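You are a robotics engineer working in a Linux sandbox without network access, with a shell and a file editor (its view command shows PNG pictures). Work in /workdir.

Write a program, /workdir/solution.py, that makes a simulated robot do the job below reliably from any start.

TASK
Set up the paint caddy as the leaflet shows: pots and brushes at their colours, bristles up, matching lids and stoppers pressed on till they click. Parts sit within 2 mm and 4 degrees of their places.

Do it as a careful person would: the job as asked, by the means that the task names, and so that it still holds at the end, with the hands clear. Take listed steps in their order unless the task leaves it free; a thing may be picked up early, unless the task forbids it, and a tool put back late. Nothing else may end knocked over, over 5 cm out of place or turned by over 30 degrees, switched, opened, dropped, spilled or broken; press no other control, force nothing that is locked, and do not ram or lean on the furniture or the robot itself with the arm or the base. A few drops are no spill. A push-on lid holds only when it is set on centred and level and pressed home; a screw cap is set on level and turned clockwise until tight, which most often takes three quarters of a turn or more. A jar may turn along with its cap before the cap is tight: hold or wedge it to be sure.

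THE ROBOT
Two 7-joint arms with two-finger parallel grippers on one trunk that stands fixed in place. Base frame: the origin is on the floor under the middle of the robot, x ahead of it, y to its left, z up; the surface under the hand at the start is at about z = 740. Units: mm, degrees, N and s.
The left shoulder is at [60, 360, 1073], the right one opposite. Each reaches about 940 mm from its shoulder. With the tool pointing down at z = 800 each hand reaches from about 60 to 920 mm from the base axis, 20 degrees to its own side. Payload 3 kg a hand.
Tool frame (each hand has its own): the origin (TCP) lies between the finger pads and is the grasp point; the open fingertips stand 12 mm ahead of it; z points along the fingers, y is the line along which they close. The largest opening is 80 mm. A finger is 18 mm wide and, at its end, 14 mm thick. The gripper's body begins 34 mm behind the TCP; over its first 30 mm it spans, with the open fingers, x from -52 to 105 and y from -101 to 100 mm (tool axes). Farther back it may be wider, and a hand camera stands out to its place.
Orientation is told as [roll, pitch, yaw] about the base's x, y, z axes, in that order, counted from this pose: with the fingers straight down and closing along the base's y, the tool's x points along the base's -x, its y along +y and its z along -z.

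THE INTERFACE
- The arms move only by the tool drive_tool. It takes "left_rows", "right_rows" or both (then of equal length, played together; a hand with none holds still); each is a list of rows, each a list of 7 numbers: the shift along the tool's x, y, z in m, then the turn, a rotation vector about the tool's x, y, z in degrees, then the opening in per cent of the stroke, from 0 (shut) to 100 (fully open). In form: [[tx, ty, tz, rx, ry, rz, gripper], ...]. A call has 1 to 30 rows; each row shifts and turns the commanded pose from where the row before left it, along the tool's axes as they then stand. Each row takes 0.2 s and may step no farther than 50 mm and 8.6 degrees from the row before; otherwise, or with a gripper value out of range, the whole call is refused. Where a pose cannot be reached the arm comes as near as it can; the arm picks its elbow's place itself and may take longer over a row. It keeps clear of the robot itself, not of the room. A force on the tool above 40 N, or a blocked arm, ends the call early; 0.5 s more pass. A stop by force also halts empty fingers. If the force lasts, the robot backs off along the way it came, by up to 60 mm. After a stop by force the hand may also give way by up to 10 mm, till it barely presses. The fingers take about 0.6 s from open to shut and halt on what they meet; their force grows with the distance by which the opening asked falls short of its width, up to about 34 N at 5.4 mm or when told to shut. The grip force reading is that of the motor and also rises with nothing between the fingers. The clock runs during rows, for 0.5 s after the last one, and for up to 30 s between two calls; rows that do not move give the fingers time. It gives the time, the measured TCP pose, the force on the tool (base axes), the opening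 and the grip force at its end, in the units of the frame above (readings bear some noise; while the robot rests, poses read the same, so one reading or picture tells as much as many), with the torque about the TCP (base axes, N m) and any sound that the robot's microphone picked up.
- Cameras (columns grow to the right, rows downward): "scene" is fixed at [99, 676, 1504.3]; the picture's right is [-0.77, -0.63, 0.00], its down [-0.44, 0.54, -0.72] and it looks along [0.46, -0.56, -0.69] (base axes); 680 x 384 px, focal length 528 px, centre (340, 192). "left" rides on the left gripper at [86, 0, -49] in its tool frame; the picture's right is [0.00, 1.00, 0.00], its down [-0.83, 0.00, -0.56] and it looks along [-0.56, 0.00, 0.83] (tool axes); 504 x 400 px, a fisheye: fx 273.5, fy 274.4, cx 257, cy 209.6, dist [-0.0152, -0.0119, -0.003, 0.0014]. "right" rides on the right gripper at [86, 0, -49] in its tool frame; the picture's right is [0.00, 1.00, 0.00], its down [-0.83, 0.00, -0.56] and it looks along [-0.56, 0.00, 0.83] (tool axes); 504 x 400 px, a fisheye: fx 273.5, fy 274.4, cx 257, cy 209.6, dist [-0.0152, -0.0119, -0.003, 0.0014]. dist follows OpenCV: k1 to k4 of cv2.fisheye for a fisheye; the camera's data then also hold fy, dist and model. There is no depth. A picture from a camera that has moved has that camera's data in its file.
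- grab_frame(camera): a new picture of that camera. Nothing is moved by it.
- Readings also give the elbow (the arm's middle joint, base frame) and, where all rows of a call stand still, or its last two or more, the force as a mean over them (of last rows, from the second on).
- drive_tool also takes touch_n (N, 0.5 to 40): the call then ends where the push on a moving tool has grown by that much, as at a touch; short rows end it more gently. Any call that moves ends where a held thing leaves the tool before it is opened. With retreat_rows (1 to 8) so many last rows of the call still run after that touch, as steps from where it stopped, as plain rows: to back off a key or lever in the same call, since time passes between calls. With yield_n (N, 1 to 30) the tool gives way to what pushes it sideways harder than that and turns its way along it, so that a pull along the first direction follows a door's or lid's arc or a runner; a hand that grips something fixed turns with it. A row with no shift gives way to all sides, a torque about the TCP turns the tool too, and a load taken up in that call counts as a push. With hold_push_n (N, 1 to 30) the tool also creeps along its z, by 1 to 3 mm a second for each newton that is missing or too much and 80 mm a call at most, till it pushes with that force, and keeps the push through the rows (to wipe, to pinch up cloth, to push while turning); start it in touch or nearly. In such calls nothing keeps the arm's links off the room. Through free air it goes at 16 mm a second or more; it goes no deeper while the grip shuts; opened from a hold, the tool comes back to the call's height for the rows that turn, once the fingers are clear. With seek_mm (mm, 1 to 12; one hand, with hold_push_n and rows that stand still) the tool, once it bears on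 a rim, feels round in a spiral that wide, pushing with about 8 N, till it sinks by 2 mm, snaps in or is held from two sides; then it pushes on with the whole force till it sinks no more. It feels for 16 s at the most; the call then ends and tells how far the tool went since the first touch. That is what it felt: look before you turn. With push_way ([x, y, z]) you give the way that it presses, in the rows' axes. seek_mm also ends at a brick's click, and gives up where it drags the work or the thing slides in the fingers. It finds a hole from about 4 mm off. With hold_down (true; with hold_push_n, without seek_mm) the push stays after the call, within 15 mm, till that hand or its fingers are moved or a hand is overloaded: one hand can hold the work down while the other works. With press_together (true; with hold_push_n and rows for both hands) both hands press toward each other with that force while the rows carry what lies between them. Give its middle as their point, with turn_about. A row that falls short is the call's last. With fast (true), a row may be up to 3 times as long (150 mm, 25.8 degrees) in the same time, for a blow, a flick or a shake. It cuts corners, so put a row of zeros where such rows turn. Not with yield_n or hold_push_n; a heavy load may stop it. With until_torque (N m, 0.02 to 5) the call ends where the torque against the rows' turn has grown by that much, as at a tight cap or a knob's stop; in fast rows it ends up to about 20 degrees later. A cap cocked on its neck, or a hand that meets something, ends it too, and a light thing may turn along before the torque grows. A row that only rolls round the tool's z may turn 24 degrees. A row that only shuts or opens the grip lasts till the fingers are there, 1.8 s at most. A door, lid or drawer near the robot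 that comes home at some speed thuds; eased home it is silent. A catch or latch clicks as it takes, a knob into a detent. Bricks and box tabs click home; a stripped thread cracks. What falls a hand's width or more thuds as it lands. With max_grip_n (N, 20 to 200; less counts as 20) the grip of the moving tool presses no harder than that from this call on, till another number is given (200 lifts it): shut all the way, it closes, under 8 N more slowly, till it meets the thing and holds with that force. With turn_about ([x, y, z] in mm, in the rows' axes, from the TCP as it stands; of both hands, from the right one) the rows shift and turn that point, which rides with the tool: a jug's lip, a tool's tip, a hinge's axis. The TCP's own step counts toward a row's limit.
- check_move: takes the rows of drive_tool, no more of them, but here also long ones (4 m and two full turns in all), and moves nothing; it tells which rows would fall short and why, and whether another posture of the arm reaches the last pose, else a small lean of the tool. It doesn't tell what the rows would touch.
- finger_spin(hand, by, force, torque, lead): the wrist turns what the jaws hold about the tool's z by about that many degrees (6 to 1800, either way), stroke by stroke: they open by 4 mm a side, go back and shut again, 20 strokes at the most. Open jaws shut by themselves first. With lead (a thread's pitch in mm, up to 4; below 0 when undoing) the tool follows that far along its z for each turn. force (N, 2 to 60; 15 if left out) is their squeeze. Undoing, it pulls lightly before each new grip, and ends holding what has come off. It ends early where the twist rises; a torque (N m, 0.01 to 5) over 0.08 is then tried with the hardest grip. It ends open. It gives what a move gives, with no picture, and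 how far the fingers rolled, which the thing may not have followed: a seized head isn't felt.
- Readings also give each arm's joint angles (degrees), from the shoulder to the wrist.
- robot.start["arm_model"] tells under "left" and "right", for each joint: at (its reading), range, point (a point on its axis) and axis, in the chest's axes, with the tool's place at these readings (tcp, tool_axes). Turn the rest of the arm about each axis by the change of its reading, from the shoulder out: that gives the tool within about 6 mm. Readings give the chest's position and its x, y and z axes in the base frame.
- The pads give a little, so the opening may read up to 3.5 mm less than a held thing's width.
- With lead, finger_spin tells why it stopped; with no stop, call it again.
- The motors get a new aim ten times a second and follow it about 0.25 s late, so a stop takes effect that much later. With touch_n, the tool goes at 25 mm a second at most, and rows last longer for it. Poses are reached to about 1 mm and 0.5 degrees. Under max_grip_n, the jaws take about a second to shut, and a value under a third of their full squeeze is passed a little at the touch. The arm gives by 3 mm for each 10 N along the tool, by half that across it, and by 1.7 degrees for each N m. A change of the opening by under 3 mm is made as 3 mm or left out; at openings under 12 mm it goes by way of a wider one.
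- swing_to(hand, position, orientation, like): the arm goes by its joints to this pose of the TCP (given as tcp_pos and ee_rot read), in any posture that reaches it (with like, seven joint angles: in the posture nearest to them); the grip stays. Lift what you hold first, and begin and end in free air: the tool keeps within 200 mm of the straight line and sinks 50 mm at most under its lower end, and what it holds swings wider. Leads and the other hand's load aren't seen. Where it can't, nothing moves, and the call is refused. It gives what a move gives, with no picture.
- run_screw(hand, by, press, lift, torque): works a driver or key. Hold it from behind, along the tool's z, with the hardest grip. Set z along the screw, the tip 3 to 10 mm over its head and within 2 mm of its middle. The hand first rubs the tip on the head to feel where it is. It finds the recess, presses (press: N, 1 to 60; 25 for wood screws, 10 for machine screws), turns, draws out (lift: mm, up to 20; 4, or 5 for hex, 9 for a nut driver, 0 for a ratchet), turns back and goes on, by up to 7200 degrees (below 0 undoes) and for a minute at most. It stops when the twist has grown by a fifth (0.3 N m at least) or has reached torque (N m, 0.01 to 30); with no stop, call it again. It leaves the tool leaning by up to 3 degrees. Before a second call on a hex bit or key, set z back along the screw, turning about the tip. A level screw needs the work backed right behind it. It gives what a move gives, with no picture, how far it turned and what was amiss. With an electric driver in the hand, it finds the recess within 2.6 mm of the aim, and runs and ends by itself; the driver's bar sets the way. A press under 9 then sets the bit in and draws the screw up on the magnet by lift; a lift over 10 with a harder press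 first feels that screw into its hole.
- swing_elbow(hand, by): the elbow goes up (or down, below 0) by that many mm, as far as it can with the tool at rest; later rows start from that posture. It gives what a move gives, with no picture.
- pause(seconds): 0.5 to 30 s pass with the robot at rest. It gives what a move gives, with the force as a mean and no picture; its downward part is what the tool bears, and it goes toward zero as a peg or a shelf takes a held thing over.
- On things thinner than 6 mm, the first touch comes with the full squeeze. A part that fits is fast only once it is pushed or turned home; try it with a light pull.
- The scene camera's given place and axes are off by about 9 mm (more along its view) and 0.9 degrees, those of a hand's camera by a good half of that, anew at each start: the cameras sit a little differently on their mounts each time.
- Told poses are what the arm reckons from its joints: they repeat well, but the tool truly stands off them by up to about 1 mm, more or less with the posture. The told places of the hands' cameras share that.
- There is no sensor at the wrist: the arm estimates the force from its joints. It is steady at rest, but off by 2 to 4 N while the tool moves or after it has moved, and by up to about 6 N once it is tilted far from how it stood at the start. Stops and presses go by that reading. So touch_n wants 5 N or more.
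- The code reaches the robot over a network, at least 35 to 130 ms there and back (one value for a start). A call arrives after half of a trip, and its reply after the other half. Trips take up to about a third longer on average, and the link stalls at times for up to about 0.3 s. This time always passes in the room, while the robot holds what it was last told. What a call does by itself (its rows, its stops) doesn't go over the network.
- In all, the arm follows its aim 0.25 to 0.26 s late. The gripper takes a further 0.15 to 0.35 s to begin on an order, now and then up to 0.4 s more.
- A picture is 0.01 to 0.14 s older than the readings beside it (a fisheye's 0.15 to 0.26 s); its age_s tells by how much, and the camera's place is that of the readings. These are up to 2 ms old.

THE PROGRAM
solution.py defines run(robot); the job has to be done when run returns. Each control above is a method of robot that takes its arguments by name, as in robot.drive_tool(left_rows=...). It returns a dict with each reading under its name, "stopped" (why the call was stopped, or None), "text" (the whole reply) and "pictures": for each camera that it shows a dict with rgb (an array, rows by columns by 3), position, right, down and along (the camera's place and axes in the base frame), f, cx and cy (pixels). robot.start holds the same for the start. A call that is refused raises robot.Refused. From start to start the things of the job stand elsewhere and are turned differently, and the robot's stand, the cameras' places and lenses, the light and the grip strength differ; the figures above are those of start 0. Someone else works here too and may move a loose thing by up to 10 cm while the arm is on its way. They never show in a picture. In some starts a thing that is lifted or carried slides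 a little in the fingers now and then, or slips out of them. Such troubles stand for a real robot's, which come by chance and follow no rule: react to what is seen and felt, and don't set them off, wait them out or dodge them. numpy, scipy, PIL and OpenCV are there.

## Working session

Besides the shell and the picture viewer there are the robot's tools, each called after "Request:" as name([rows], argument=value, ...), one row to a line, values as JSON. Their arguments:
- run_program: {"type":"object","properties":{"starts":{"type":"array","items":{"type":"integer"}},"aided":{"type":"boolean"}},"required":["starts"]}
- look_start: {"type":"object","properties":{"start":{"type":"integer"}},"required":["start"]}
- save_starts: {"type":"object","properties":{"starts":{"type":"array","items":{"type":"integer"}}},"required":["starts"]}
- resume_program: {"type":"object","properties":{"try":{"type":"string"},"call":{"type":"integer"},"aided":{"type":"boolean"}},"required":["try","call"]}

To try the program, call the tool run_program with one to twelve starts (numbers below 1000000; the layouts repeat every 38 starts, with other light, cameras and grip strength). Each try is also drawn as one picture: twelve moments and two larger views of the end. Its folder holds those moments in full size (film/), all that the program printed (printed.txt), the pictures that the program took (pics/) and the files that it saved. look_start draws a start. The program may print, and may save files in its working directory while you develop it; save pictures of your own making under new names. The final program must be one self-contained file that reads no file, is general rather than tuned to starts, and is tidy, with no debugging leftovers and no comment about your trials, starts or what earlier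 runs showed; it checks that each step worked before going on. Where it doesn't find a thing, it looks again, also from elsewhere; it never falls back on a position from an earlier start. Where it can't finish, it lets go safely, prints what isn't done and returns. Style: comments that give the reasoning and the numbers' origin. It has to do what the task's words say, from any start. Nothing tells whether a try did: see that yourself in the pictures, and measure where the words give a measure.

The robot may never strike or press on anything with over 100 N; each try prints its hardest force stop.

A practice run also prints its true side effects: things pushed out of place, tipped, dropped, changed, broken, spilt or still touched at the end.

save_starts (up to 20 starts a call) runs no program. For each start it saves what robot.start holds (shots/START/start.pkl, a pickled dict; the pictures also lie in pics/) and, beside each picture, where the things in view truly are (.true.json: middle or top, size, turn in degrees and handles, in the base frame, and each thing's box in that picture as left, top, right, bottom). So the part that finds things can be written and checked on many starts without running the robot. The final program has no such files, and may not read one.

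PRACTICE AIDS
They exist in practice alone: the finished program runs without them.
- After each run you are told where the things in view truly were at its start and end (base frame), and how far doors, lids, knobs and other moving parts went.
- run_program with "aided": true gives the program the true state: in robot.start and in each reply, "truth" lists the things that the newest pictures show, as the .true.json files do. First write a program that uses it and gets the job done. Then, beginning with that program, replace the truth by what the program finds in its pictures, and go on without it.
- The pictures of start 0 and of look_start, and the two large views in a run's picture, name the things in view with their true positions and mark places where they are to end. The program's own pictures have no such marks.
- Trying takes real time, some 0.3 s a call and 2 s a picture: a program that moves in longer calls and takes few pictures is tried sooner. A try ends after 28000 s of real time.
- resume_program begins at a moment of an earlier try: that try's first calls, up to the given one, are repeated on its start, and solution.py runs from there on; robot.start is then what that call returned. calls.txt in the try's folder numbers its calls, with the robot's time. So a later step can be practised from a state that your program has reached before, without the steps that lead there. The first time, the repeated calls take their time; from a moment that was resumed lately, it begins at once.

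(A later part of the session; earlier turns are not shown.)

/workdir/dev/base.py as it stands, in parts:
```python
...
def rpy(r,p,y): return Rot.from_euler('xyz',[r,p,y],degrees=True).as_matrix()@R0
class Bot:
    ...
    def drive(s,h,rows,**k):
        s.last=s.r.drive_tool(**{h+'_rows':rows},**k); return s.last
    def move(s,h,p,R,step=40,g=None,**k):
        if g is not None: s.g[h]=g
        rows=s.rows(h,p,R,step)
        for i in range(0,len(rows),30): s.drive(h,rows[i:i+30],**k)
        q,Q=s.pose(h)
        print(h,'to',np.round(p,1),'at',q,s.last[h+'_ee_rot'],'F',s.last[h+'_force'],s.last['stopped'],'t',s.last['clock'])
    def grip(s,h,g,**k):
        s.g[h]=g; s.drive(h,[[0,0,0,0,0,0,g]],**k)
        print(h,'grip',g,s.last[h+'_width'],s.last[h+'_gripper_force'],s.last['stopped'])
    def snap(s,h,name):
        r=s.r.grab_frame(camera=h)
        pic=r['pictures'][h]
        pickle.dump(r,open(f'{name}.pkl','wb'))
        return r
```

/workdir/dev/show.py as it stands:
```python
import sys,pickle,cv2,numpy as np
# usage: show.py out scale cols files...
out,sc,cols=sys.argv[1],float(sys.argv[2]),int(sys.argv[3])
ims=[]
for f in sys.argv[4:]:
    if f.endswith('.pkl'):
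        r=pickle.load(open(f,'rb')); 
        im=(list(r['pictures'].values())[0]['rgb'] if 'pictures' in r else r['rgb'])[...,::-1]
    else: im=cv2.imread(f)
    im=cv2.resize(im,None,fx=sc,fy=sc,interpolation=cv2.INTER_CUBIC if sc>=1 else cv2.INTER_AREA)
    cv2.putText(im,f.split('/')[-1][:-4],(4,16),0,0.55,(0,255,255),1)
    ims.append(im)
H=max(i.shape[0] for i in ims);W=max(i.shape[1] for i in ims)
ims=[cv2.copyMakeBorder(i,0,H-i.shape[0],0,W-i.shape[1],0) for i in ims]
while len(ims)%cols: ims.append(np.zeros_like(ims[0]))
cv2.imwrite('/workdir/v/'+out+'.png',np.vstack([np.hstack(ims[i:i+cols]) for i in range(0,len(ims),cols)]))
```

View /workdir/v/a.png

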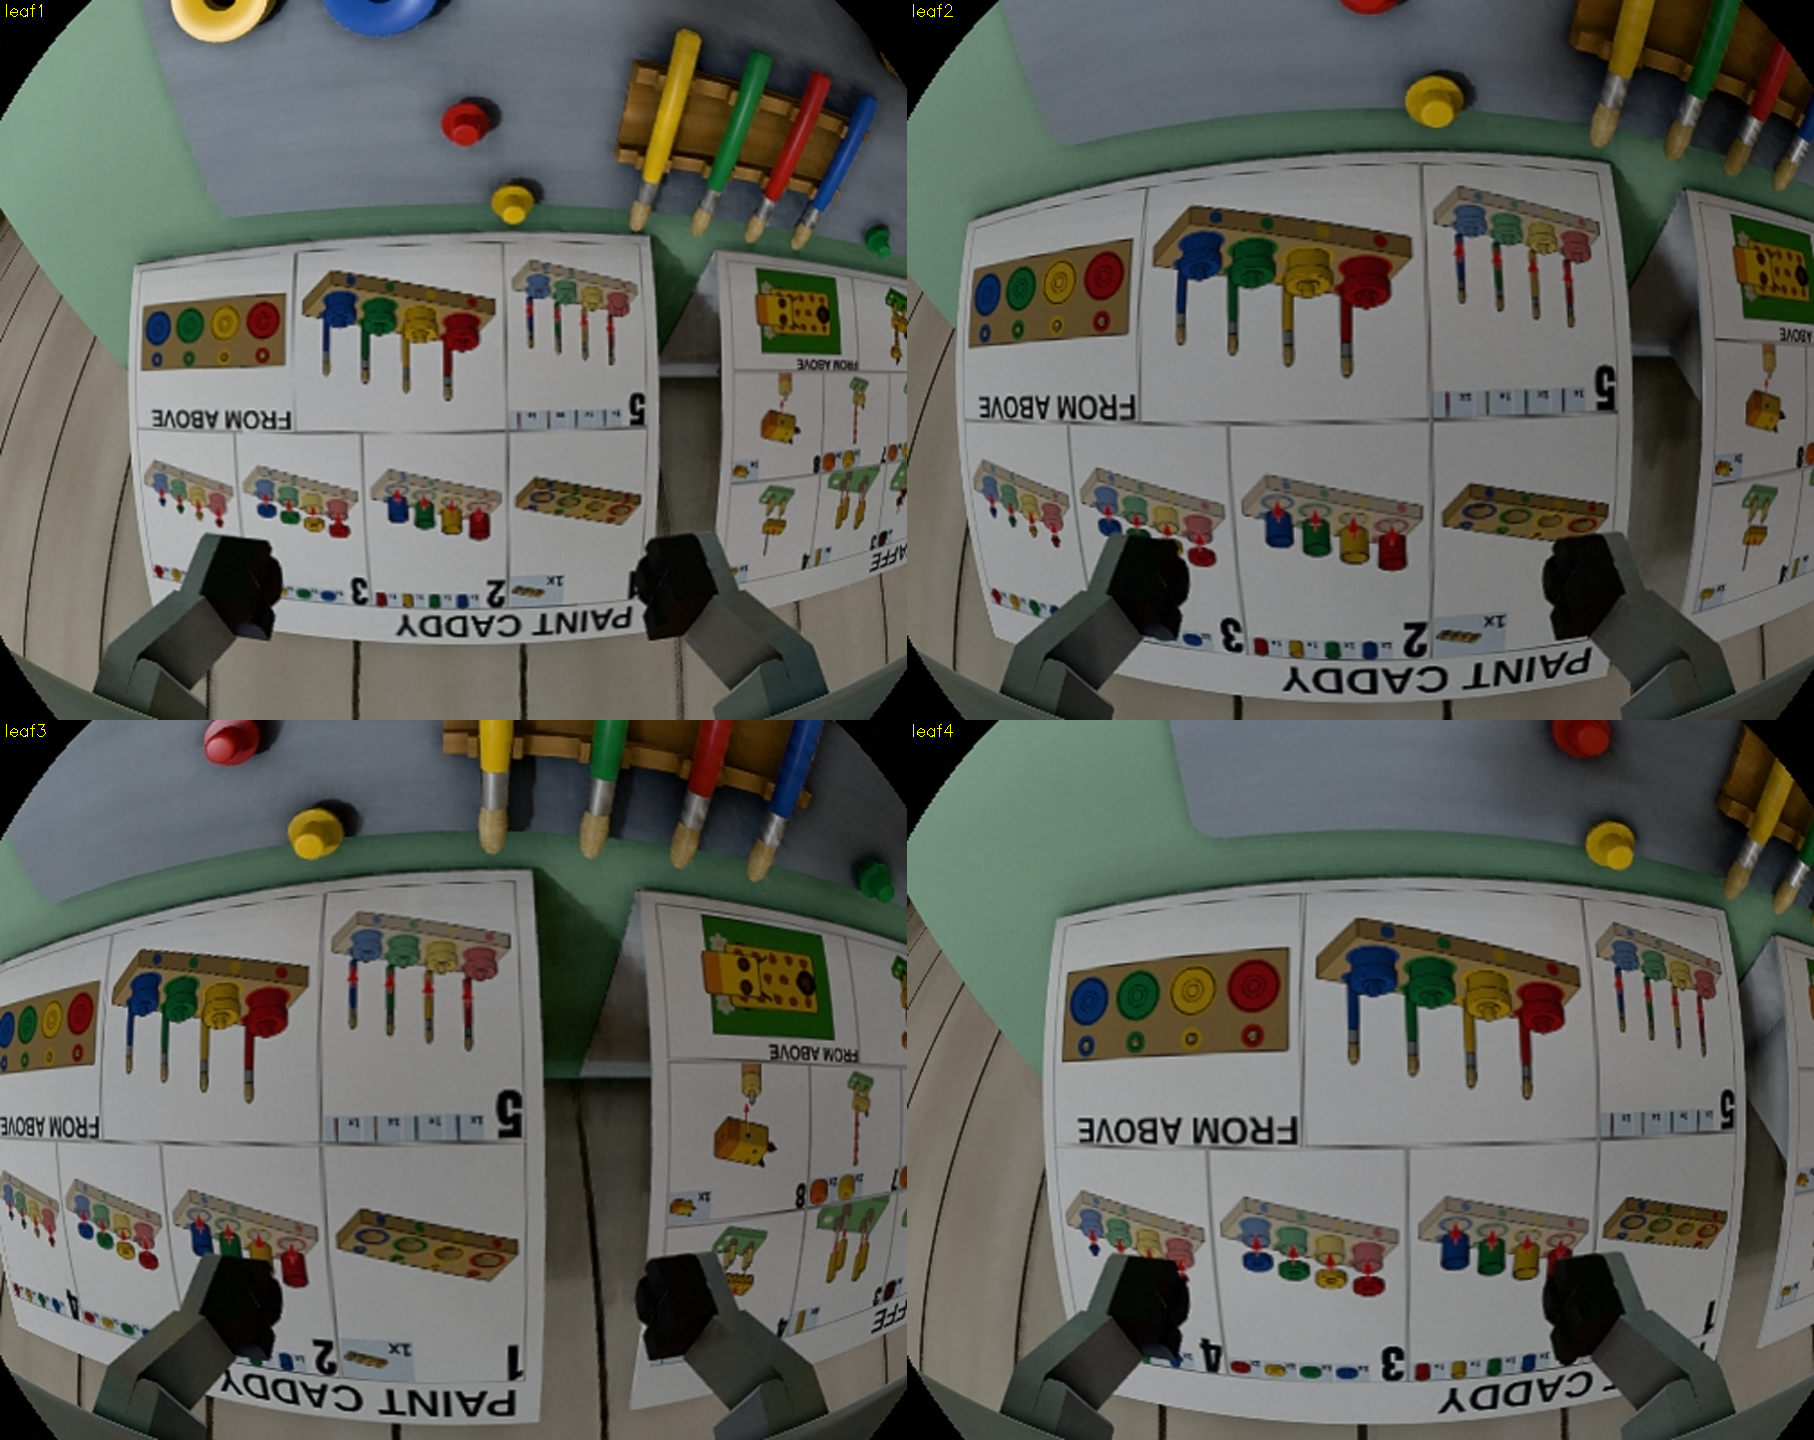

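View /workdir/v/b.png

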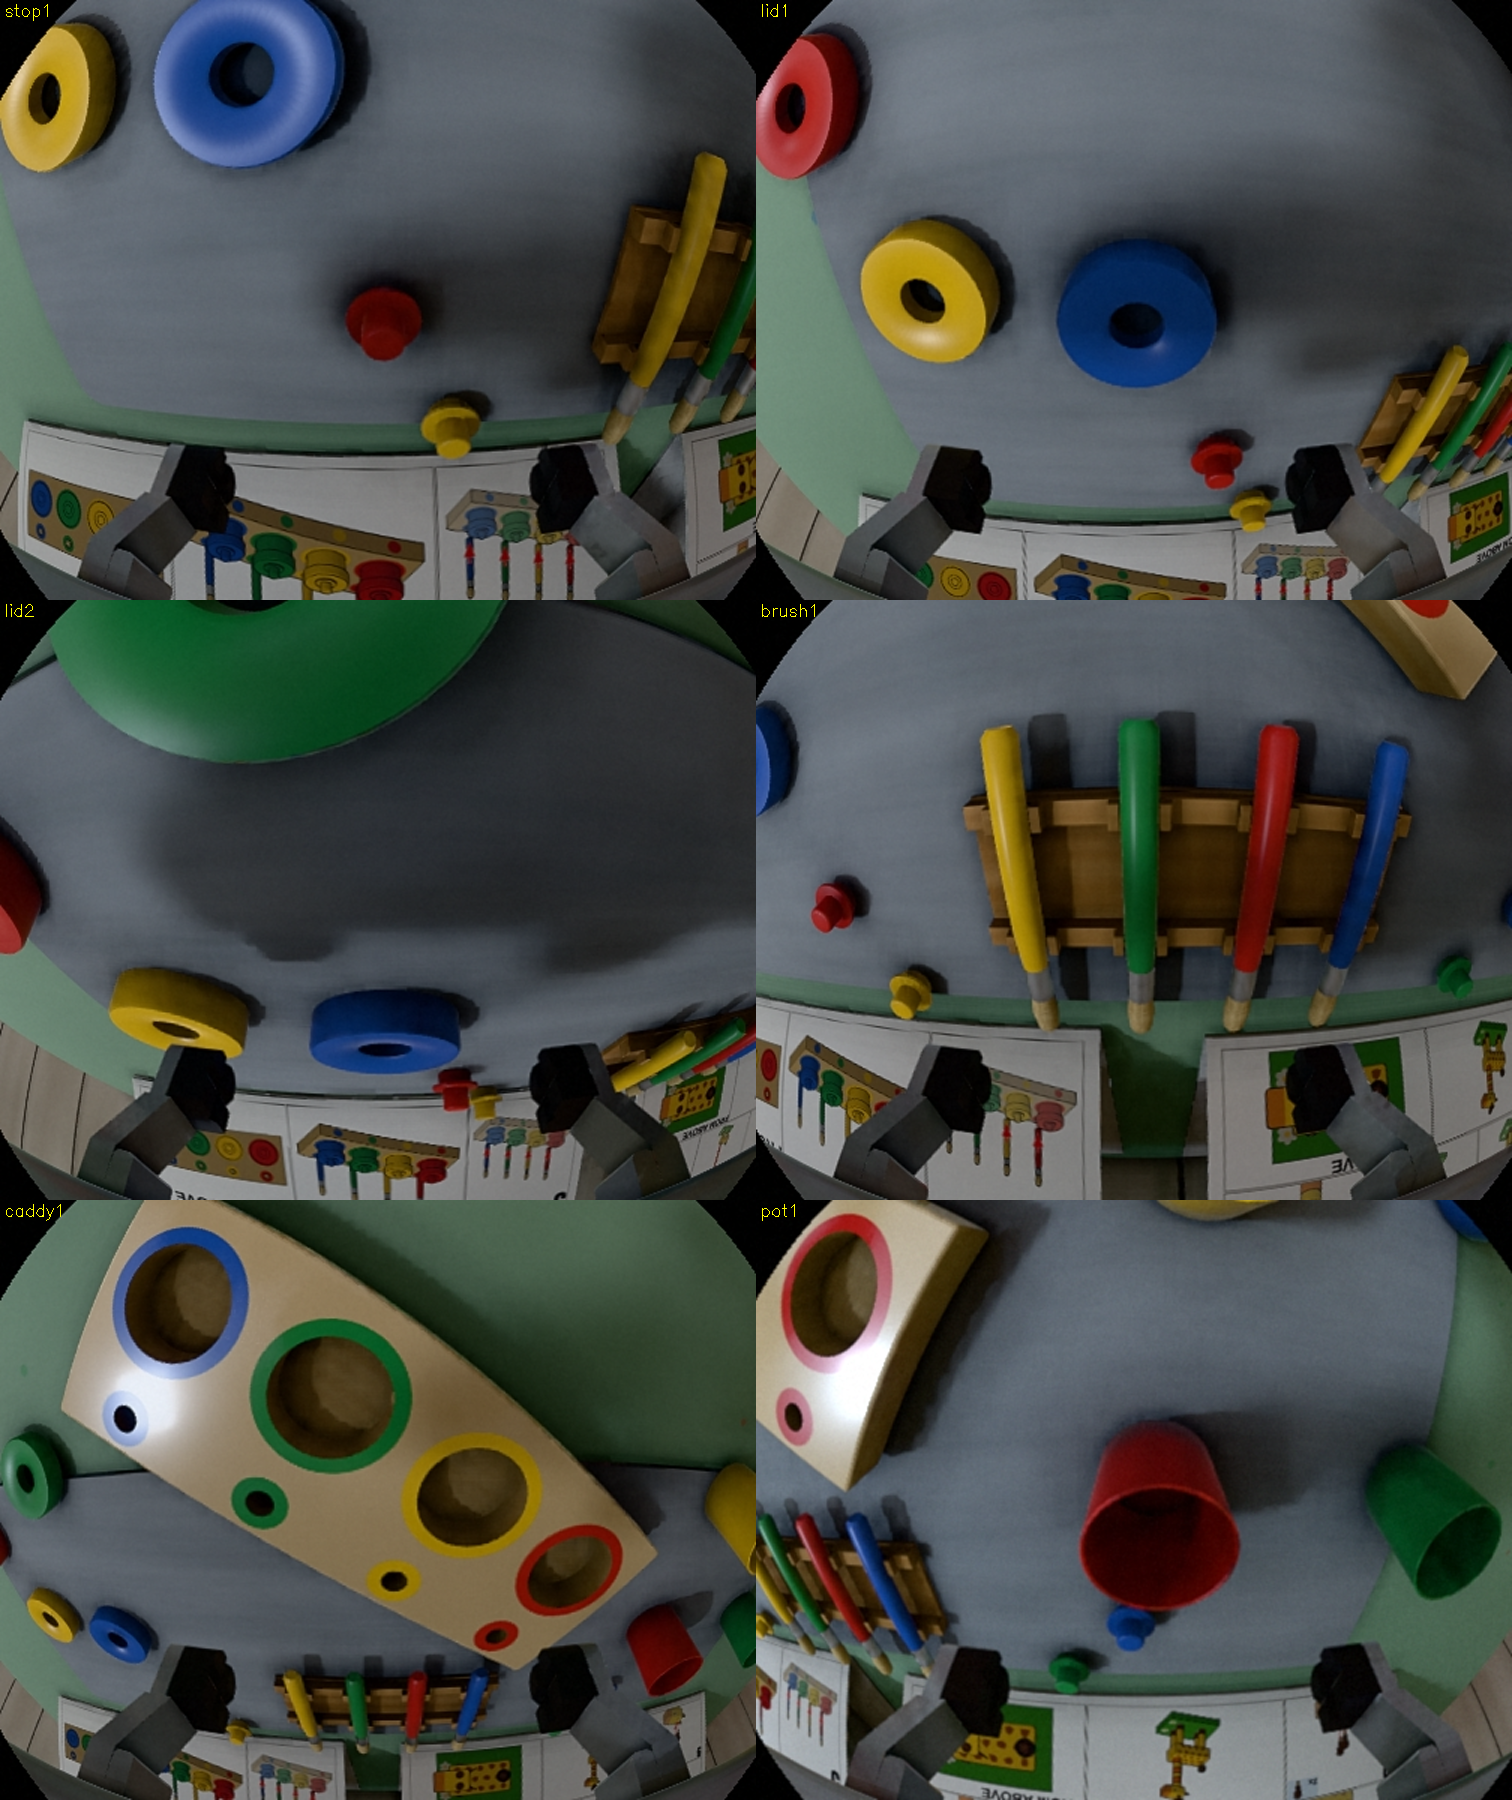

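```bash
cd /workdir; cat > dev/e2.py <<'E'
def lookat(target,dist,yaw,tilt):
    R=rpy(0,tilt,yaw)
    along=R@np.array([-.562,0,.827])
    cam=np.array(target)-along*dist
    return cam-R@np.array([86,0,-49]),R
def run(robot):
    b=Bot(robot)
    r=robot.check_move(right_rows=[[-0.2,0.2,0.2,0,0,0,100],[-0.2,0.2,0,0,0,0,100],[0,0,0,0,0,170,100]]); print(r)
    r=robot.check_move(right_rows=[[-0.1,0.1,0.1,0,0,0,100]]); print(r)
    for i in range(4):
        b.drive('right',[[0,0,0,0,0,0,100]]); print(b.last['right_tcp_pos'],b.last['right_ee_rot'])
    b.move('left',[450,450,1050],rpy(0,0,0))
    C=[580,105,776]
    k=0
    for yaw,tilt,d in [(0,0,200),(0,30,200),(60,15,190),(120,0,200),(180,25,200),(-60,15,200),(0,34,130)]:
        b.move('right',*lookat(C,d,yaw,tilt)); b.snap('right',f'cr{k}'); k+=1
    for nm,T in [('lid',[655,-117,755]),('stop',[741,-85,758])]:
        for j,(yaw,tilt,d) in enumerate([(0,30,120),(0,0,140),(70,-25,150)]):
            b.move('right',*lookat(T,d,yaw,tilt)); b.snap('right',f'{nm}{j}')
    b.move('right',[500,-250,1000],rpy(0,0,0))
    k=0
    for yaw,tilt,d in [(0,0,200),(0,30,200),(-60,15,190),(-120,0,200),(-180,25,200),(60,15,200),(0,34,130)]:
        b.move('left',*lookat(C,d,yaw,tilt)); b.snap('left',f'cl{k}'); k+=1
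    for j,(yaw,tilt,d) in enumerate([(0,30,140),(0,0,170),(-60,-25,200)]):
        b.move('left',*lookat([525,342,785],d,yaw,tilt)); b.snap('left',f'pot{j}')
    for j,(yaw,tilt,d) in enumerate([(0,30,130),(0,10,150),(-80,10,150)]):
        b.move('left',*lookat([739,105,764],d,yaw,tilt)); b.snap('left',f'br{j}')
    b.move('left',[520,130,980],rpy(0,0,0))
    b.move('right',*lookat([520,130,1030],330,90,-56))
    b.snap('right','h0')
    b.move('left',[520,130,980],rpy(0,0,-90)); b.snap('right','h1')
    b.grip('left',20); b.snap('right','h2'); b.snap('left','h2l')
    b.move('left',[520,130,980],rpy(0,0,-179)); b.snap('right','h3')
    b.move('left',[520,130,980],rpy(0,0,-90))
    b.move('left',[520,-10,1020],rpy(0,0,-90)); b.snap('right','h4')
    b.move('left',[520,-10,1020],rpy(0,0,0)); b.snap('right','h5')
    b.move('left',[520,-10,1020],rpy(0,0,90)); b.snap('right','h6')
    b.move('left',[520,130,1020],rpy(0,0,90)); b.snap('right','h7')
E
cat dev/base.py dev/e2.py > solution.py
```

```text
(no output)
```

Request:
run_program(starts=[1], aided=true)

```text
start 1: the program ran to its end; ended at 67 s after 79 calls; force stops 14, the hardest at 63 N; side effects: none; picture: runs/005_start1/film.png
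truly, at the start (base frame, mm): paint caddy middle [580.0, 105.0, 761.0], turned -90.0 degrees; non-spill pot middle [655.0, 327.0, 775.0], turned -90.0 degrees; chubby brush middle [739.0, 128.0, 764.0], turned -90.0 degrees; non-spill pot middle [525.0, 342.0, 775.0], turned -123.0 degrees; chubby brush middle [739.0, 36.0, 764.0], turned -90.0 degrees; non-spill pot middle [720.0, 408.0, 775.0], turned -48.0 degrees; chubby brush middle [739.0, 82.0, 764.0], turned -90.0 degrees; non-spill pot middle [616.0, 429.0, 775.0], turned 115.0 degrees; chubby brush middle [739.0, 174.0, 764.0], turned -90.0 degrees; funnel lid middle [545.0, -223.0, 753.0], turned -115.0 degrees; pot stopper middle [741.0, -85.0, 758.0], turned 85.0 degrees; funnel lid middle [708.0, -257.0, 753.0], turned -88.0 degrees; pot stopper middle [806.0, -19.0, 758.0], turned -29.0 degrees; funnel lid middle [539.0, -105.0, 753.0], turned 117.0 degrees; pot stopper middle [798.0, 266.0, 758.0], turned 53.0 degrees; funnel lid middle [655.0, -117.0, 753.0], turned 0.0 degrees
truly, at the end (base frame, mm): paint caddy middle [580.0, 105.0, 761.0], turned -90.0 degrees; non-spill pot middle [655.0, 327.0, 775.0], turned -90.0 degrees; chubby brush middle [739.0, 128.0, 764.0], turned -90.0 degrees; non-spill pot middle [525.0, 342.0, 775.0], turned -123.0 degrees; chubby brush middle [739.0, 36.0, 764.0], turned -90.0 degrees; non-spill pot middle [720.0, 408.0, 775.0], turned -48.0 degrees; chubby brush middle [739.0, 82.0, 764.0], turned -90.0 degrees; non-spill pot middle [616.0, 429.0, 775.0], turned 115.0 degrees; chubby brush middle [739.0, 174.0, 764.0], turned -90.0 degrees; funnel lid middle [545.0, -223.0, 753.0], turned -115.0 degrees; pot stopper middle [741.0, -85.0, 758.0], turned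 85.0 degrees; funnel lid middle [708.0, -257.0, 753.0], turned -88.0 degrees; pot stopper middle [806.0, -19.0, 758.0], turned -29.0 degrees; funnel lid middle [539.0, -105.0, 753.0], turned 117.0 degrees; pot stopper middle [798.0, 266.0, 758.0], turned 53.0 degrees; funnel lid middle [655.0, -117.0, 753.0], turned 0.0 degrees
 F [-2.3, -0.2, 2.2] None t 47.8
left to [779.5 105.  808.2] at [744.4 141.5 816.9] [-3.4, 23.7, -8.1] F [-0.3, 0.1, 3.0] None t 51.0
left to [753.7 105.  837.6] at [753.9 105.9 837.9] [0.0, 10.3, -0.2] F [-2.1, 1.6, 0.8] None t 52.4
left to [741.6  90.5 837.6] at [757.3 107.5 841.7] [-0.5, 11.8, -26.8] F [-2.0, -1.5, 1.4] stopped in row 6 (right hand): the force on the tool passed its limit at 51 N (the readings are from after the stop) (hand on the other arm); the commanded pose is now the measured one t 54.1
left to [520 130 980] at [726.6 118.9 861.9] [2.3, 11.8, -14.8] F [5.6, 0.8, 4.4] stopped in row 3 (right hand): the force on the tool passed its limit at 63 N (the readings are from after the stop) (hand on the other arm); the commanded pose is now the measured one t 55.2
right to [ 520.  -111.2 1072.8] at [593.2  23.1 864.7] [8.6, 22.9, -78.0] F [-0.1, 0.4, -2.3] None t 56.0
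left to [520 130 980] at [710.  128.3 872.1] [1.6, 12.2, -20.9] F [1.8, -0.7, 0.1] stopped in row 3 (right hand): the force on the tool passed its limit at 60 N (the readings are from after the stop) (hand on the other arm); the commanded pose is now the measured one t 57.1
left grip 20 15.6 0.0 None
left to [520 130 980] at [703.1 137.5 880.6] [0.5, 12.6, -32.8] F [-1.3, 0.4, 1.5] stopped in row 4 (left hand): the force on the tool passed its limit at 47 N (the readings are from after the stop) (hand on the other arm); the commanded pose is now the measured one t 60.0
left to [520 130 980] at [686.9 144.4 890.7] [-0.2, 12.8, -36.2] F [-0.7, 0.0, -0.3] stopped in row 3 (right hand): the force on the tool passed its limit at 63 N (the readings are from after the stop) (hand on the other arm); the commanded pose is now the measured one t 61.1
left to [ 520  -10 1020] at [675.5 139.  904.6] [-1.4, 11.5, -41.8] F [0.0, 0.8, -0.3] stopped in row 3 (right hand): the force on the tool passed its limit at 63 N (the readings are from after the stop) (hand on the other arm); the commanded pose is now the measured one t 62.1
left to [ 520  -10 1020] at [656.3 133.8 920.5] [0.0, 9.5, -34.1] F [-0.6, 1.3, 1.0] stopped in row 3 (right hand): the force on the tool passed its limit at 49 N (the readings are from after the stop) (hand on the other arm); the commanded pose is now the measured one t 63.2
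left to [ 520  -10 1020] at [590.1  65.1 969.4] [3.0, 4.4, 31.7] F [8.7, 12.6, -4.4] None t 65.7
left to [ 520  130 1020] at [588.3  66.  970.3] [3.0, 4.2, 33.0] F [9.8, 11.7, -4.6] None t 66.5
```

```bash
cd /workdir; D=$(ls -d runs/*_start1 | tail -1); echo $D; head -c 2500 $D/printed.txt;  python3 dev/show.py a 1.1 3 $D/h[0-7].pkl $D/h2l.pkl;  python3 dev/show.py b 0.9 4 $D/{lid,stop,pot,br}?.pkl $D/cr[1-4].pkl
```

```text
runs/005_start1
{'stopped': None, 'text': 'right hand would fall short: row 2, 3 (row 2: the arm is stretched; short by 248.0 mm and 0.0 degrees; no clear posture reaches the last pose from here)', 'right hand would fall short': 'row 2, 3 (row 2: the arm is stretched; short by 248.0 mm and 0.0 degrees; no clear posture reaches the last pose from here)', 'truth': [{'name': 'paint caddy', 'centre': [580.0, 105.0, 761.0], 'size': [310.0, 120.0, 30.0], 'yaw': -90.0, 'tilt': 0, 'foot_top_z': [746.0, 776.0]}, {'name': 'non-spill pot', 'centre': [655.0, 327.0, 775.0], 'size': [52.0, 52.0, 58.0], 'yaw': -90.0, 'tilt': 0, 'foot_top_z': [746.0, 804.0]}, {'name': 'chubby brush', 'centre': [739.0, 128.0, 764.0], 'size': [13.0, 13.0, 143.0], 'yaw': -90.0, 'tilt': 90, 'foot_top_z': [758.0, 771.0]}, {'name': 'non-spill pot', 'centre': [525.0, 342.0, 775.0], 'size': [52.0, 52.0, 58.0], 'yaw': -123.0, 'tilt': 0, 'foot_top_z': [746.0, 804.0]}, {'name': 'chubby brush', 'centre': [739.0, 36.0, 764.0], 'size': [13.0, 13.0, 143.0], 'yaw': -90.0, 'tilt': 90, 'foot_top_z': [758.0, 771.0]}, {'name': 'non-spill pot', 'centre': [720.0, 408.0, 775.0], 'size': [52.0, 52.0, 58.0], 'yaw': -48.0, 'tilt': 0, 'foot_top_z': [746.0, 804.0]}, {'name': 'chubby brush', 'centre': [739.0, 82.0, 764.0], 'size': [13.0, 13.0, 143.0], 'yaw': -90.0, 'tilt': 90, 'foot_top_z': [758.0, 771.0]},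 {'name': 'non-spill pot', 'centre': [616.0, 429.0, 775.0], 'size': [52.0, 52.0, 58.0], 'yaw': 115.0, 'tilt': 0, 'foot_top_z': [746.0, 804.0]}, {'name': 'chubby brush', 'centre': [739.0, 174.0, 764.0], 'size': [13.0, 13.0, 143.0], 'yaw': -90.0, 'tilt': 90, 'foot_top_z': [758.0, 771.0]}, {'name': 'funnel lid', 'centre': [545.0, -223.0, 753.0], 'size': [58.0, 58.0, 15.0], 'yaw': -115.0, 'tilt': 0, 'foot_top_z': [746.0, 761.0]}, {'name': 'pot stopper', 'centre': [741.0, -85.0, 758.0], 'size': [27.0, 27.0, 24.0], 'yaw': 85.0, 'tilt': 0, 'foot_top_z': [746.0, 770.0]}, {'name': 'funnel lid', 'centre': [708.0, -257.0, 753.0], 'size': [58.0, 58.0, 15.0], 'yaw': -88.0, 'tilt': 12, 'foot_top_z': [740.0, 767.0]}, {'name': 'pot stopper', 'centre': [806.0, -19.0, 758.0], 'size': [27.0, 27.0, 24.0], 'yaw': -29.0, 'tilt': 0, 'foot_top_z': [746.0, 770.0]}, {'name': 'funnel lid', 'centre': [539.0, -105.0, 753.0], 'size': [58.0, 58.0, 15.0], 'yaw': 117.0, 'tilt': 0, 'foot_top_z': [746.0, 761.0]}, {'name': 'pot stopper', 'centre': [798.0, 266.0, 758.0], 'size': [27.0, 27.0, 24.0], 'yaw': 53.0, 'tilt': 0, 'foot_top_z': [746.0, 770.0]}, {'name': 'funn
```

View /workdir/v/a.png

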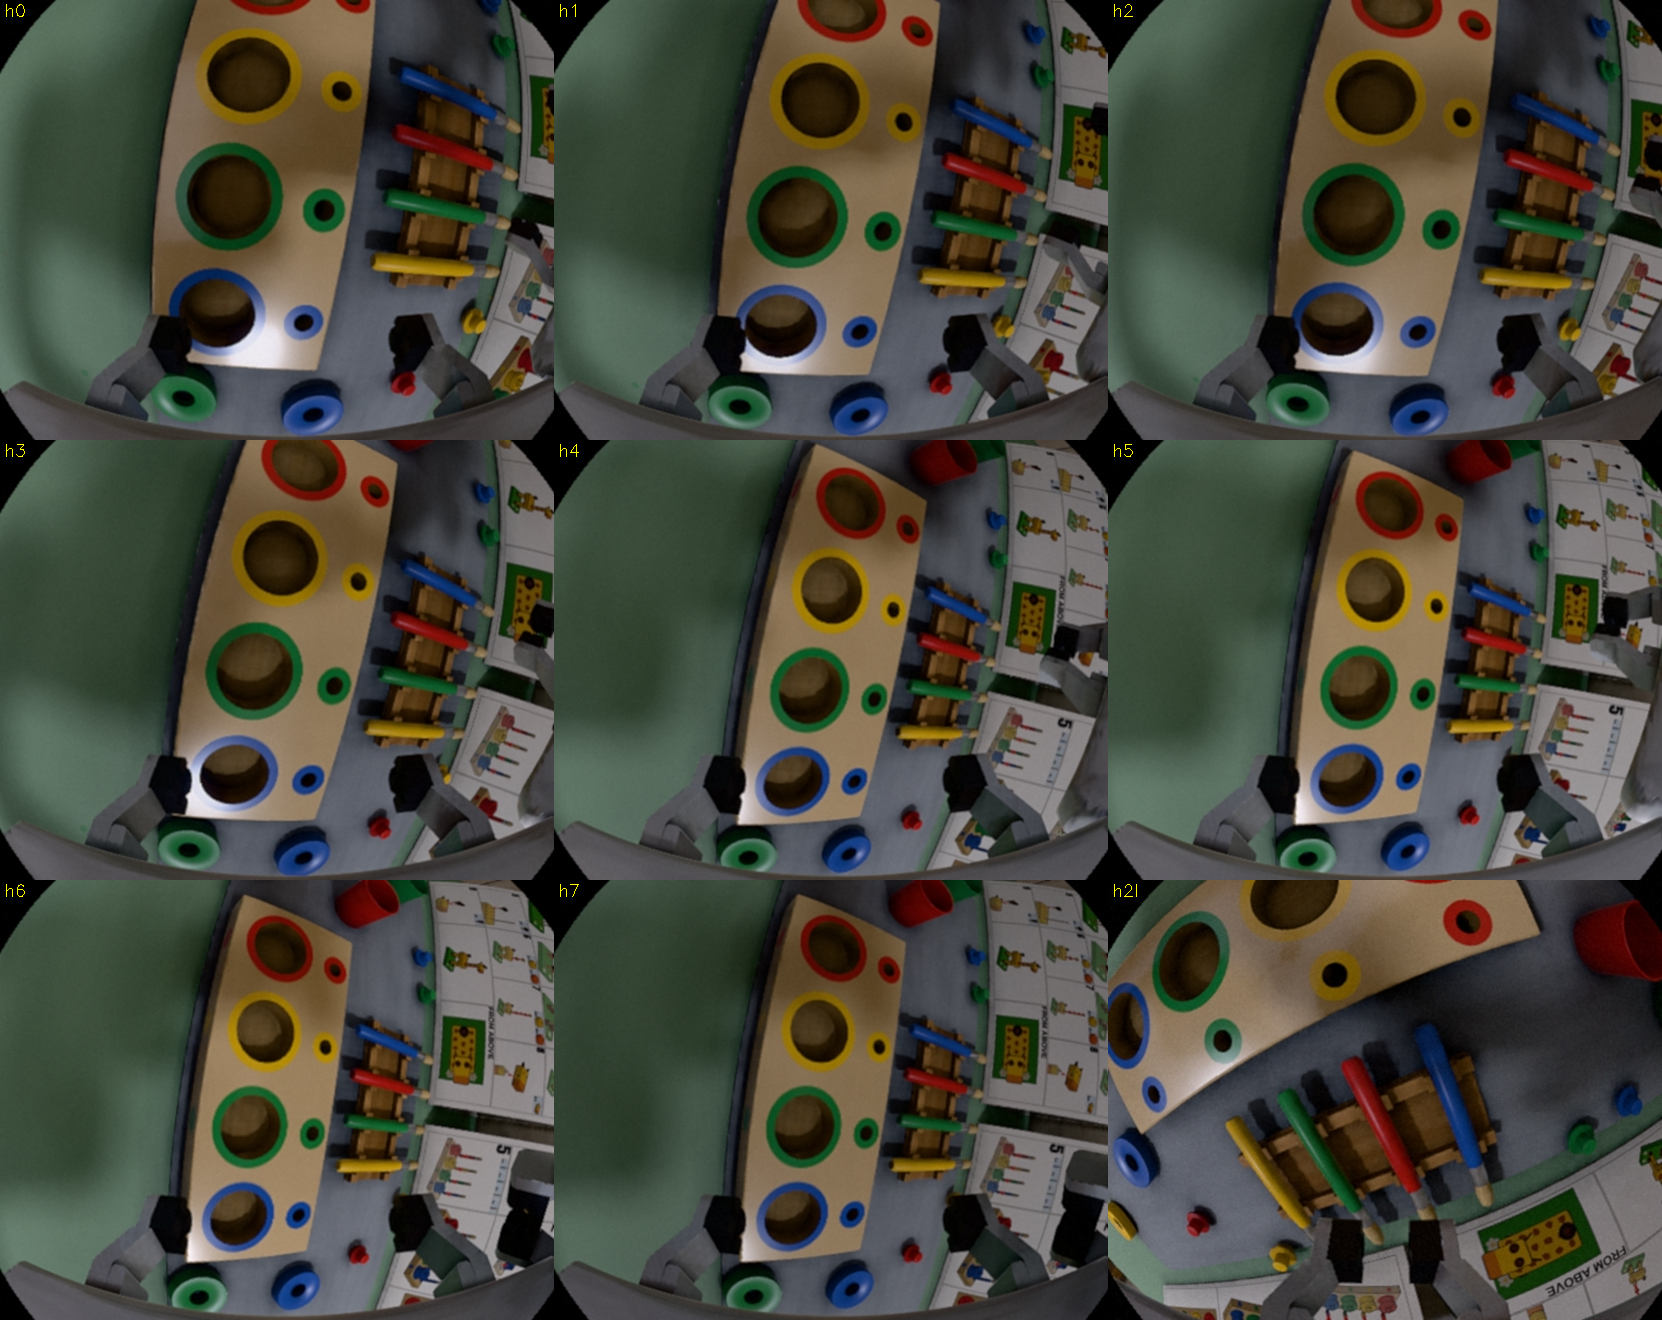

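View /workdir/v/b.png

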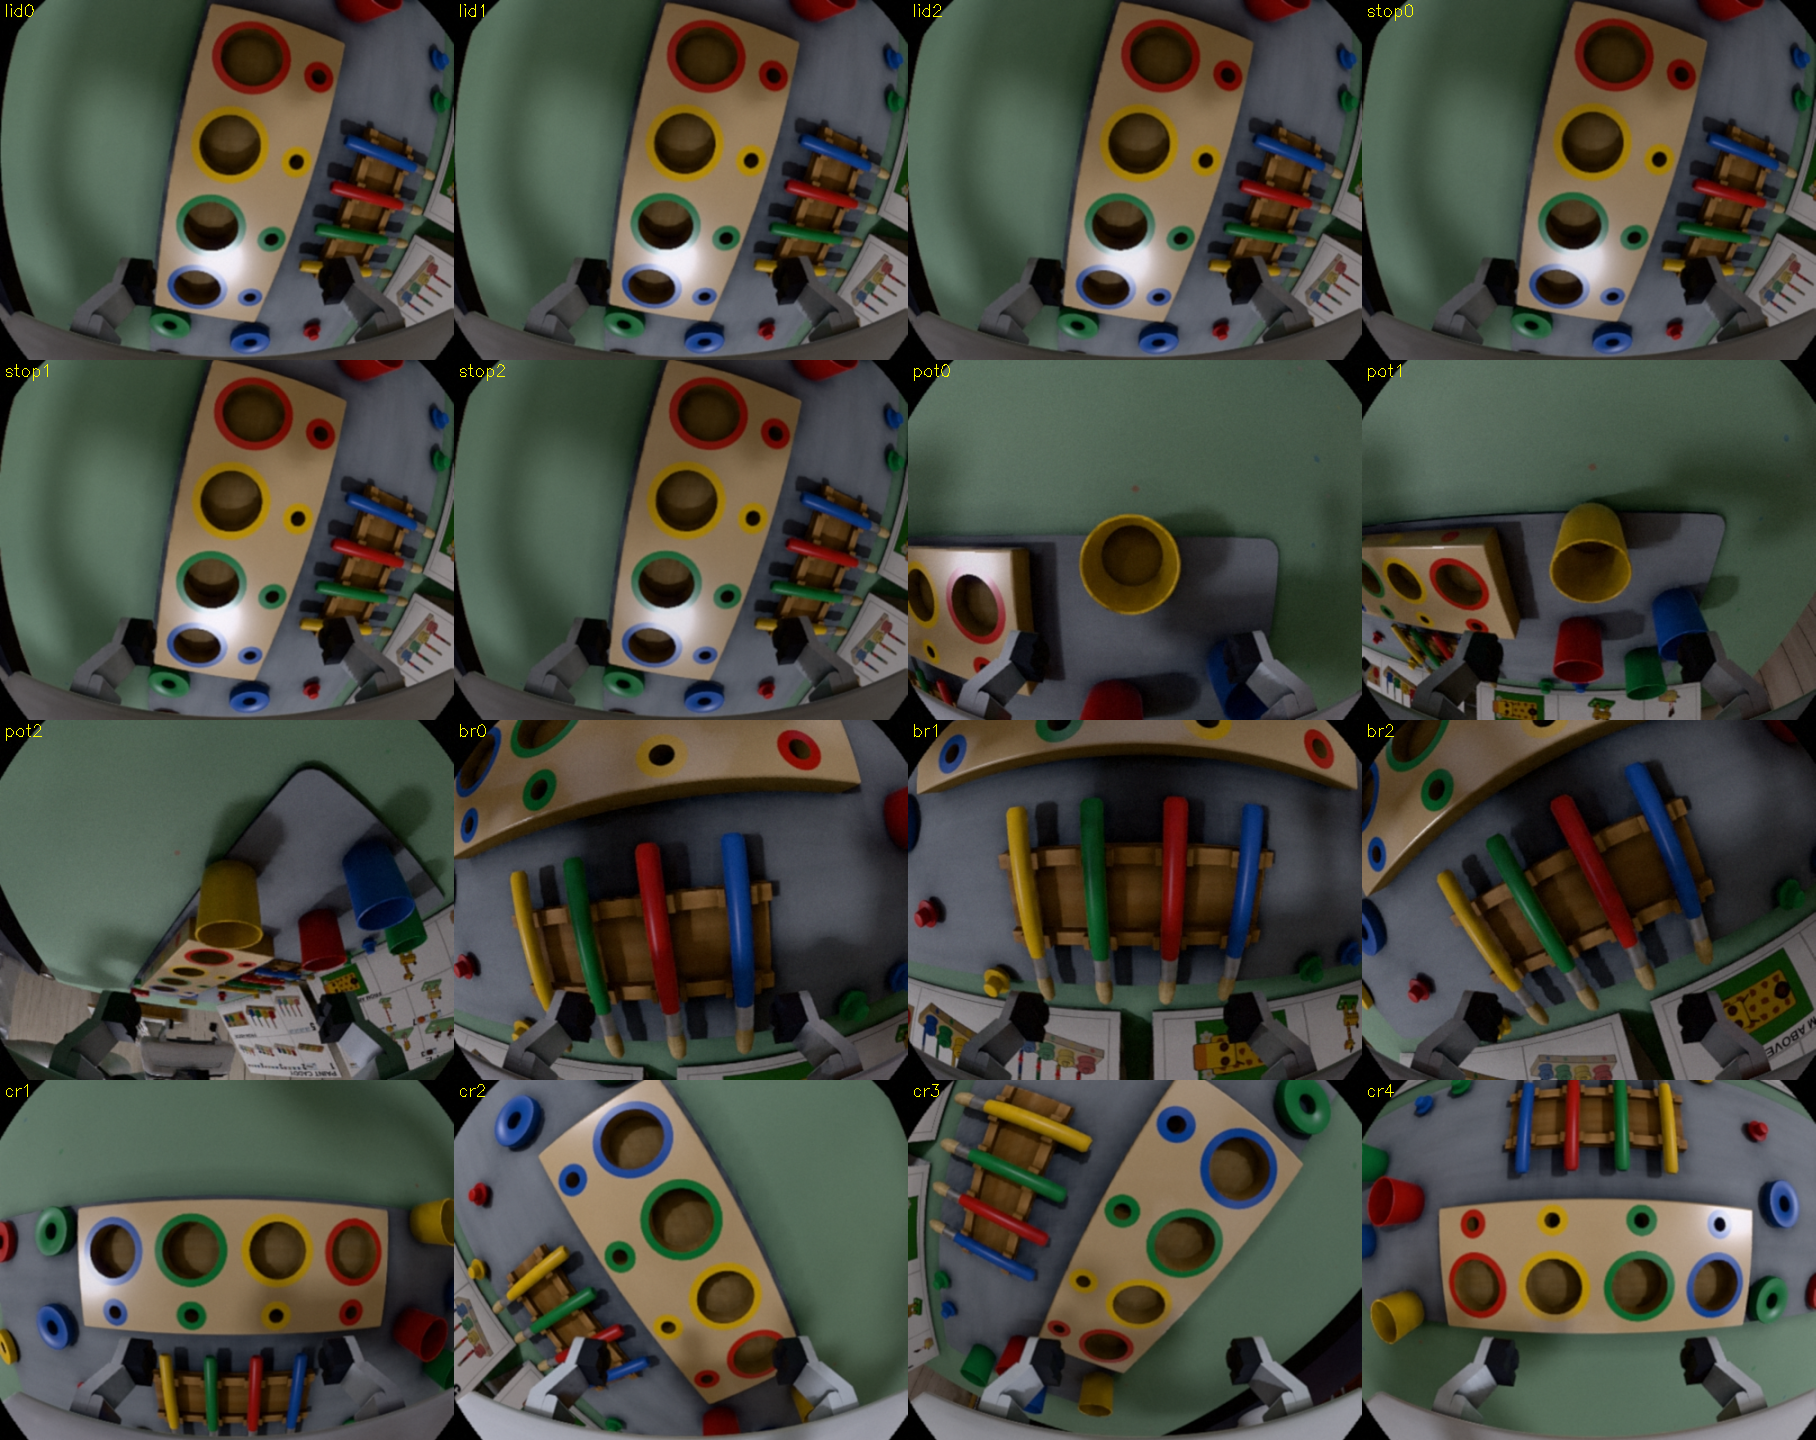

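```bash
cd /workdir; D=runs/005_start1; cut -c1-210 $D/printed.txt | sed -n 2,32p; head -5 $D/calls.txt | cut -c1-300
```

```text
{'stopped': None, 'text': 'every row is in reach', 'every row is in reach': '', 'truth': [{'name': 'paint caddy', 'centre': [580.0, 105.0, 761.0], 'size': [310.0, 120.0, 30.0], 'yaw': -90.0, 'tilt': 0, 'foot_to
[572.1, -260.8, 1004.8] [0.0, 0.0, 0.0]
[572.1, -260.8, 1004.8] [0.0, 0.0, 0.0]
[572.1, -260.8, 1004.8] [0.0, 0.0, 0.0]
[572.1, -260.8, 1004.8] [0.0, 0.0, 0.0]
left to [ 450  450 1050] at [ 449.4  449.5 1049.9] [-0.1, -0.1, 0.0] F [-0.8, -0.5, 2.1] None t 5.5
right to [553.6 105.  892.4] at [553.5 105.5 892.7] [-0.2, 0.0, -0.1] F [-1.0, 0.9, -0.8] None t 8.1
right to [615.3 105.  890. ] at [611.1 105.5 891.1] [0.3, 28.1, 0.4] F [-1.4, -0.3, -1.7] None t 9.6
right to [584.  111.9 885.8] at [583.5 111.6 884.6] [0.2, 15.2, 59.9] F [-0.8, -1.7, -0.6] None t 11.8
right to [593.2  82.1 892.4] at [593.5  82.  892.8] [-0.3, 0.2, 120.0] F [-1.2, -0.6, -0.9] None t 14.0
right to [554.7 105.  892.7] at [554.7 105.1 892.3] [0.1, 24.9, -179.9] F [-0.6, 0.2, 0.1] None t 16.5
right to [582.3 101.  895.3] at [578.  100.5 895.6] [1.4, 16.0, -76.2] F [0.8, -1.4, -1.5] None t 20.2
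right to [623.4 105.  817.3] at [576.8 101.  894.5] [1.4, 15.9, -76.2] F [-0.5, -1.3, -0.5] None t 21.1
right to [ 696.2 -117.   789.2] at [576.  100.5 894.6] [1.4, 15.9, -76.2] F [-0.6, 0.0, -1.8] None t 21.9
right to [ 662.3 -117.   821.8] at [575.3  99.  894.4] [1.4, 15.9, -76.2] F [-0.3, 0.3, -1.1] None t 22.8
right to [ 644.7 -145.4  823.7] at [574.6  98.3 893.7] [1.9, 16.0, -76.0] F [2.1, 0.1, -2.0] None t 23.6
right to [782.2 -85.  792.2] at [575.   97.5 893.4] [1.8, 16.0, -76.0] F [1.3, -0.2, -2.0] None t 24.4
right to [748.3 -85.  824.8] at [574.7  97.  893.4] [1.9, 15.7, -75.7] F [0.5, 0.4, -2.2] None t 25.3
right to [ 730.7 -113.4  826.7] at [574.   96.3 893.6] [1.9, 15.7, -75.7] F [-0.1, 0.0, -2.3] None t 26.1
right to [ 500 -250 1000] at [572.3  93.2 894.7] [2.1, 15.2, -75.2] F [0.1, 0.8, -2.0] None t 27.0
left to [553.6 105.  892.4] at [538.5 171.2 921.4] [-2.8, -1.7, 2.4] F [-1.2, 1.6, 0.8] stopped in row 10 (left hand): the force on the tool passed its limit at 61 N (the readings are from after the stop) (hand
left to [615.3 105.  890. ] at [557.8 158.9 916.6] [-2.4, 5.6, 1.5] F [-0.9, 0.5, -0.1] stopped in row 3 (left hand): the force on the tool passed its limit at 62 N (the readings are from after the stop) (hand 
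left to [584.   98.1 885.8] at [572.6 155.5 911.9] [-3.0, 6.9, -14.2] F [-1.3, 2.4, 1.6] stopped in row 4 (left hand): the force on the tool passed its limit at 54 N (the readings are from after the stop) (hand
left to [593.2 127.9 892.4] at [593.3 157.7 907.5] [-5.4, 0.8, -59.2] F [-1.5, 1.5, 1.0] stopped in row 8 (right hand): the force on the tool passed its limit at 45 N (the readings are from after the stop) (han
left to [554.7 105.  892.7] at [597.1 158.6 908.4] [-1.9, 2.9, -82.7] F [-2.6, 1.4, 1.8] stopped in row 5 (right hand): the force on the tool passed its limit at 50 N (the readings are from after the stop) (han
left to [582.3 109.  895.3] at [587.7 143.2 904.5] [-6.5, 4.3, -27.3] F [-0.9, 2.0, 2.2] stopped in row 9 (left hand): the force on the tool passed its limit at 45 N (the readings are from after the stop) (hand
left to [623.4 105.  817.3] at [595.2 130.7 887.8] [-8.0, 9.8, -22.8] F [-2.1, 2.5, 1.5] stopped in row 3 (left hand): the force on the tool passed its limit at 57 N (the readings are from after the stop) (hand
left to [564.7 342.  839.2] at [562.1 345.  843.5] [0.7, 30.2, 1.2] F [-2.3, -0.6, 2.0] None t 43.5
left to [515.5 342.  876.6] at [514.6 342.8 876.7] [0.1, 0.2, -0.1] F [-1.3, 1.3, 1.4] None t 45.0
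left to [488.4 405.3 879.3] at [489.1 404.5 878.7] [0.0, -25.0, -60.3] F [-2.3, -0.2, 2.2] None t 47.8
left to [779.5 105.  808.2] at [744.4 141.5 816.9] [-3.4, 23.7, -8.1] F [-0.3, 0.1, 3.0] None t 51.0
1 0.1 s check_move
2 0.1 s check_move
3 1.4 s drive_tool
4 2.2 s drive_tool
5 2.9 s drive_tool
```

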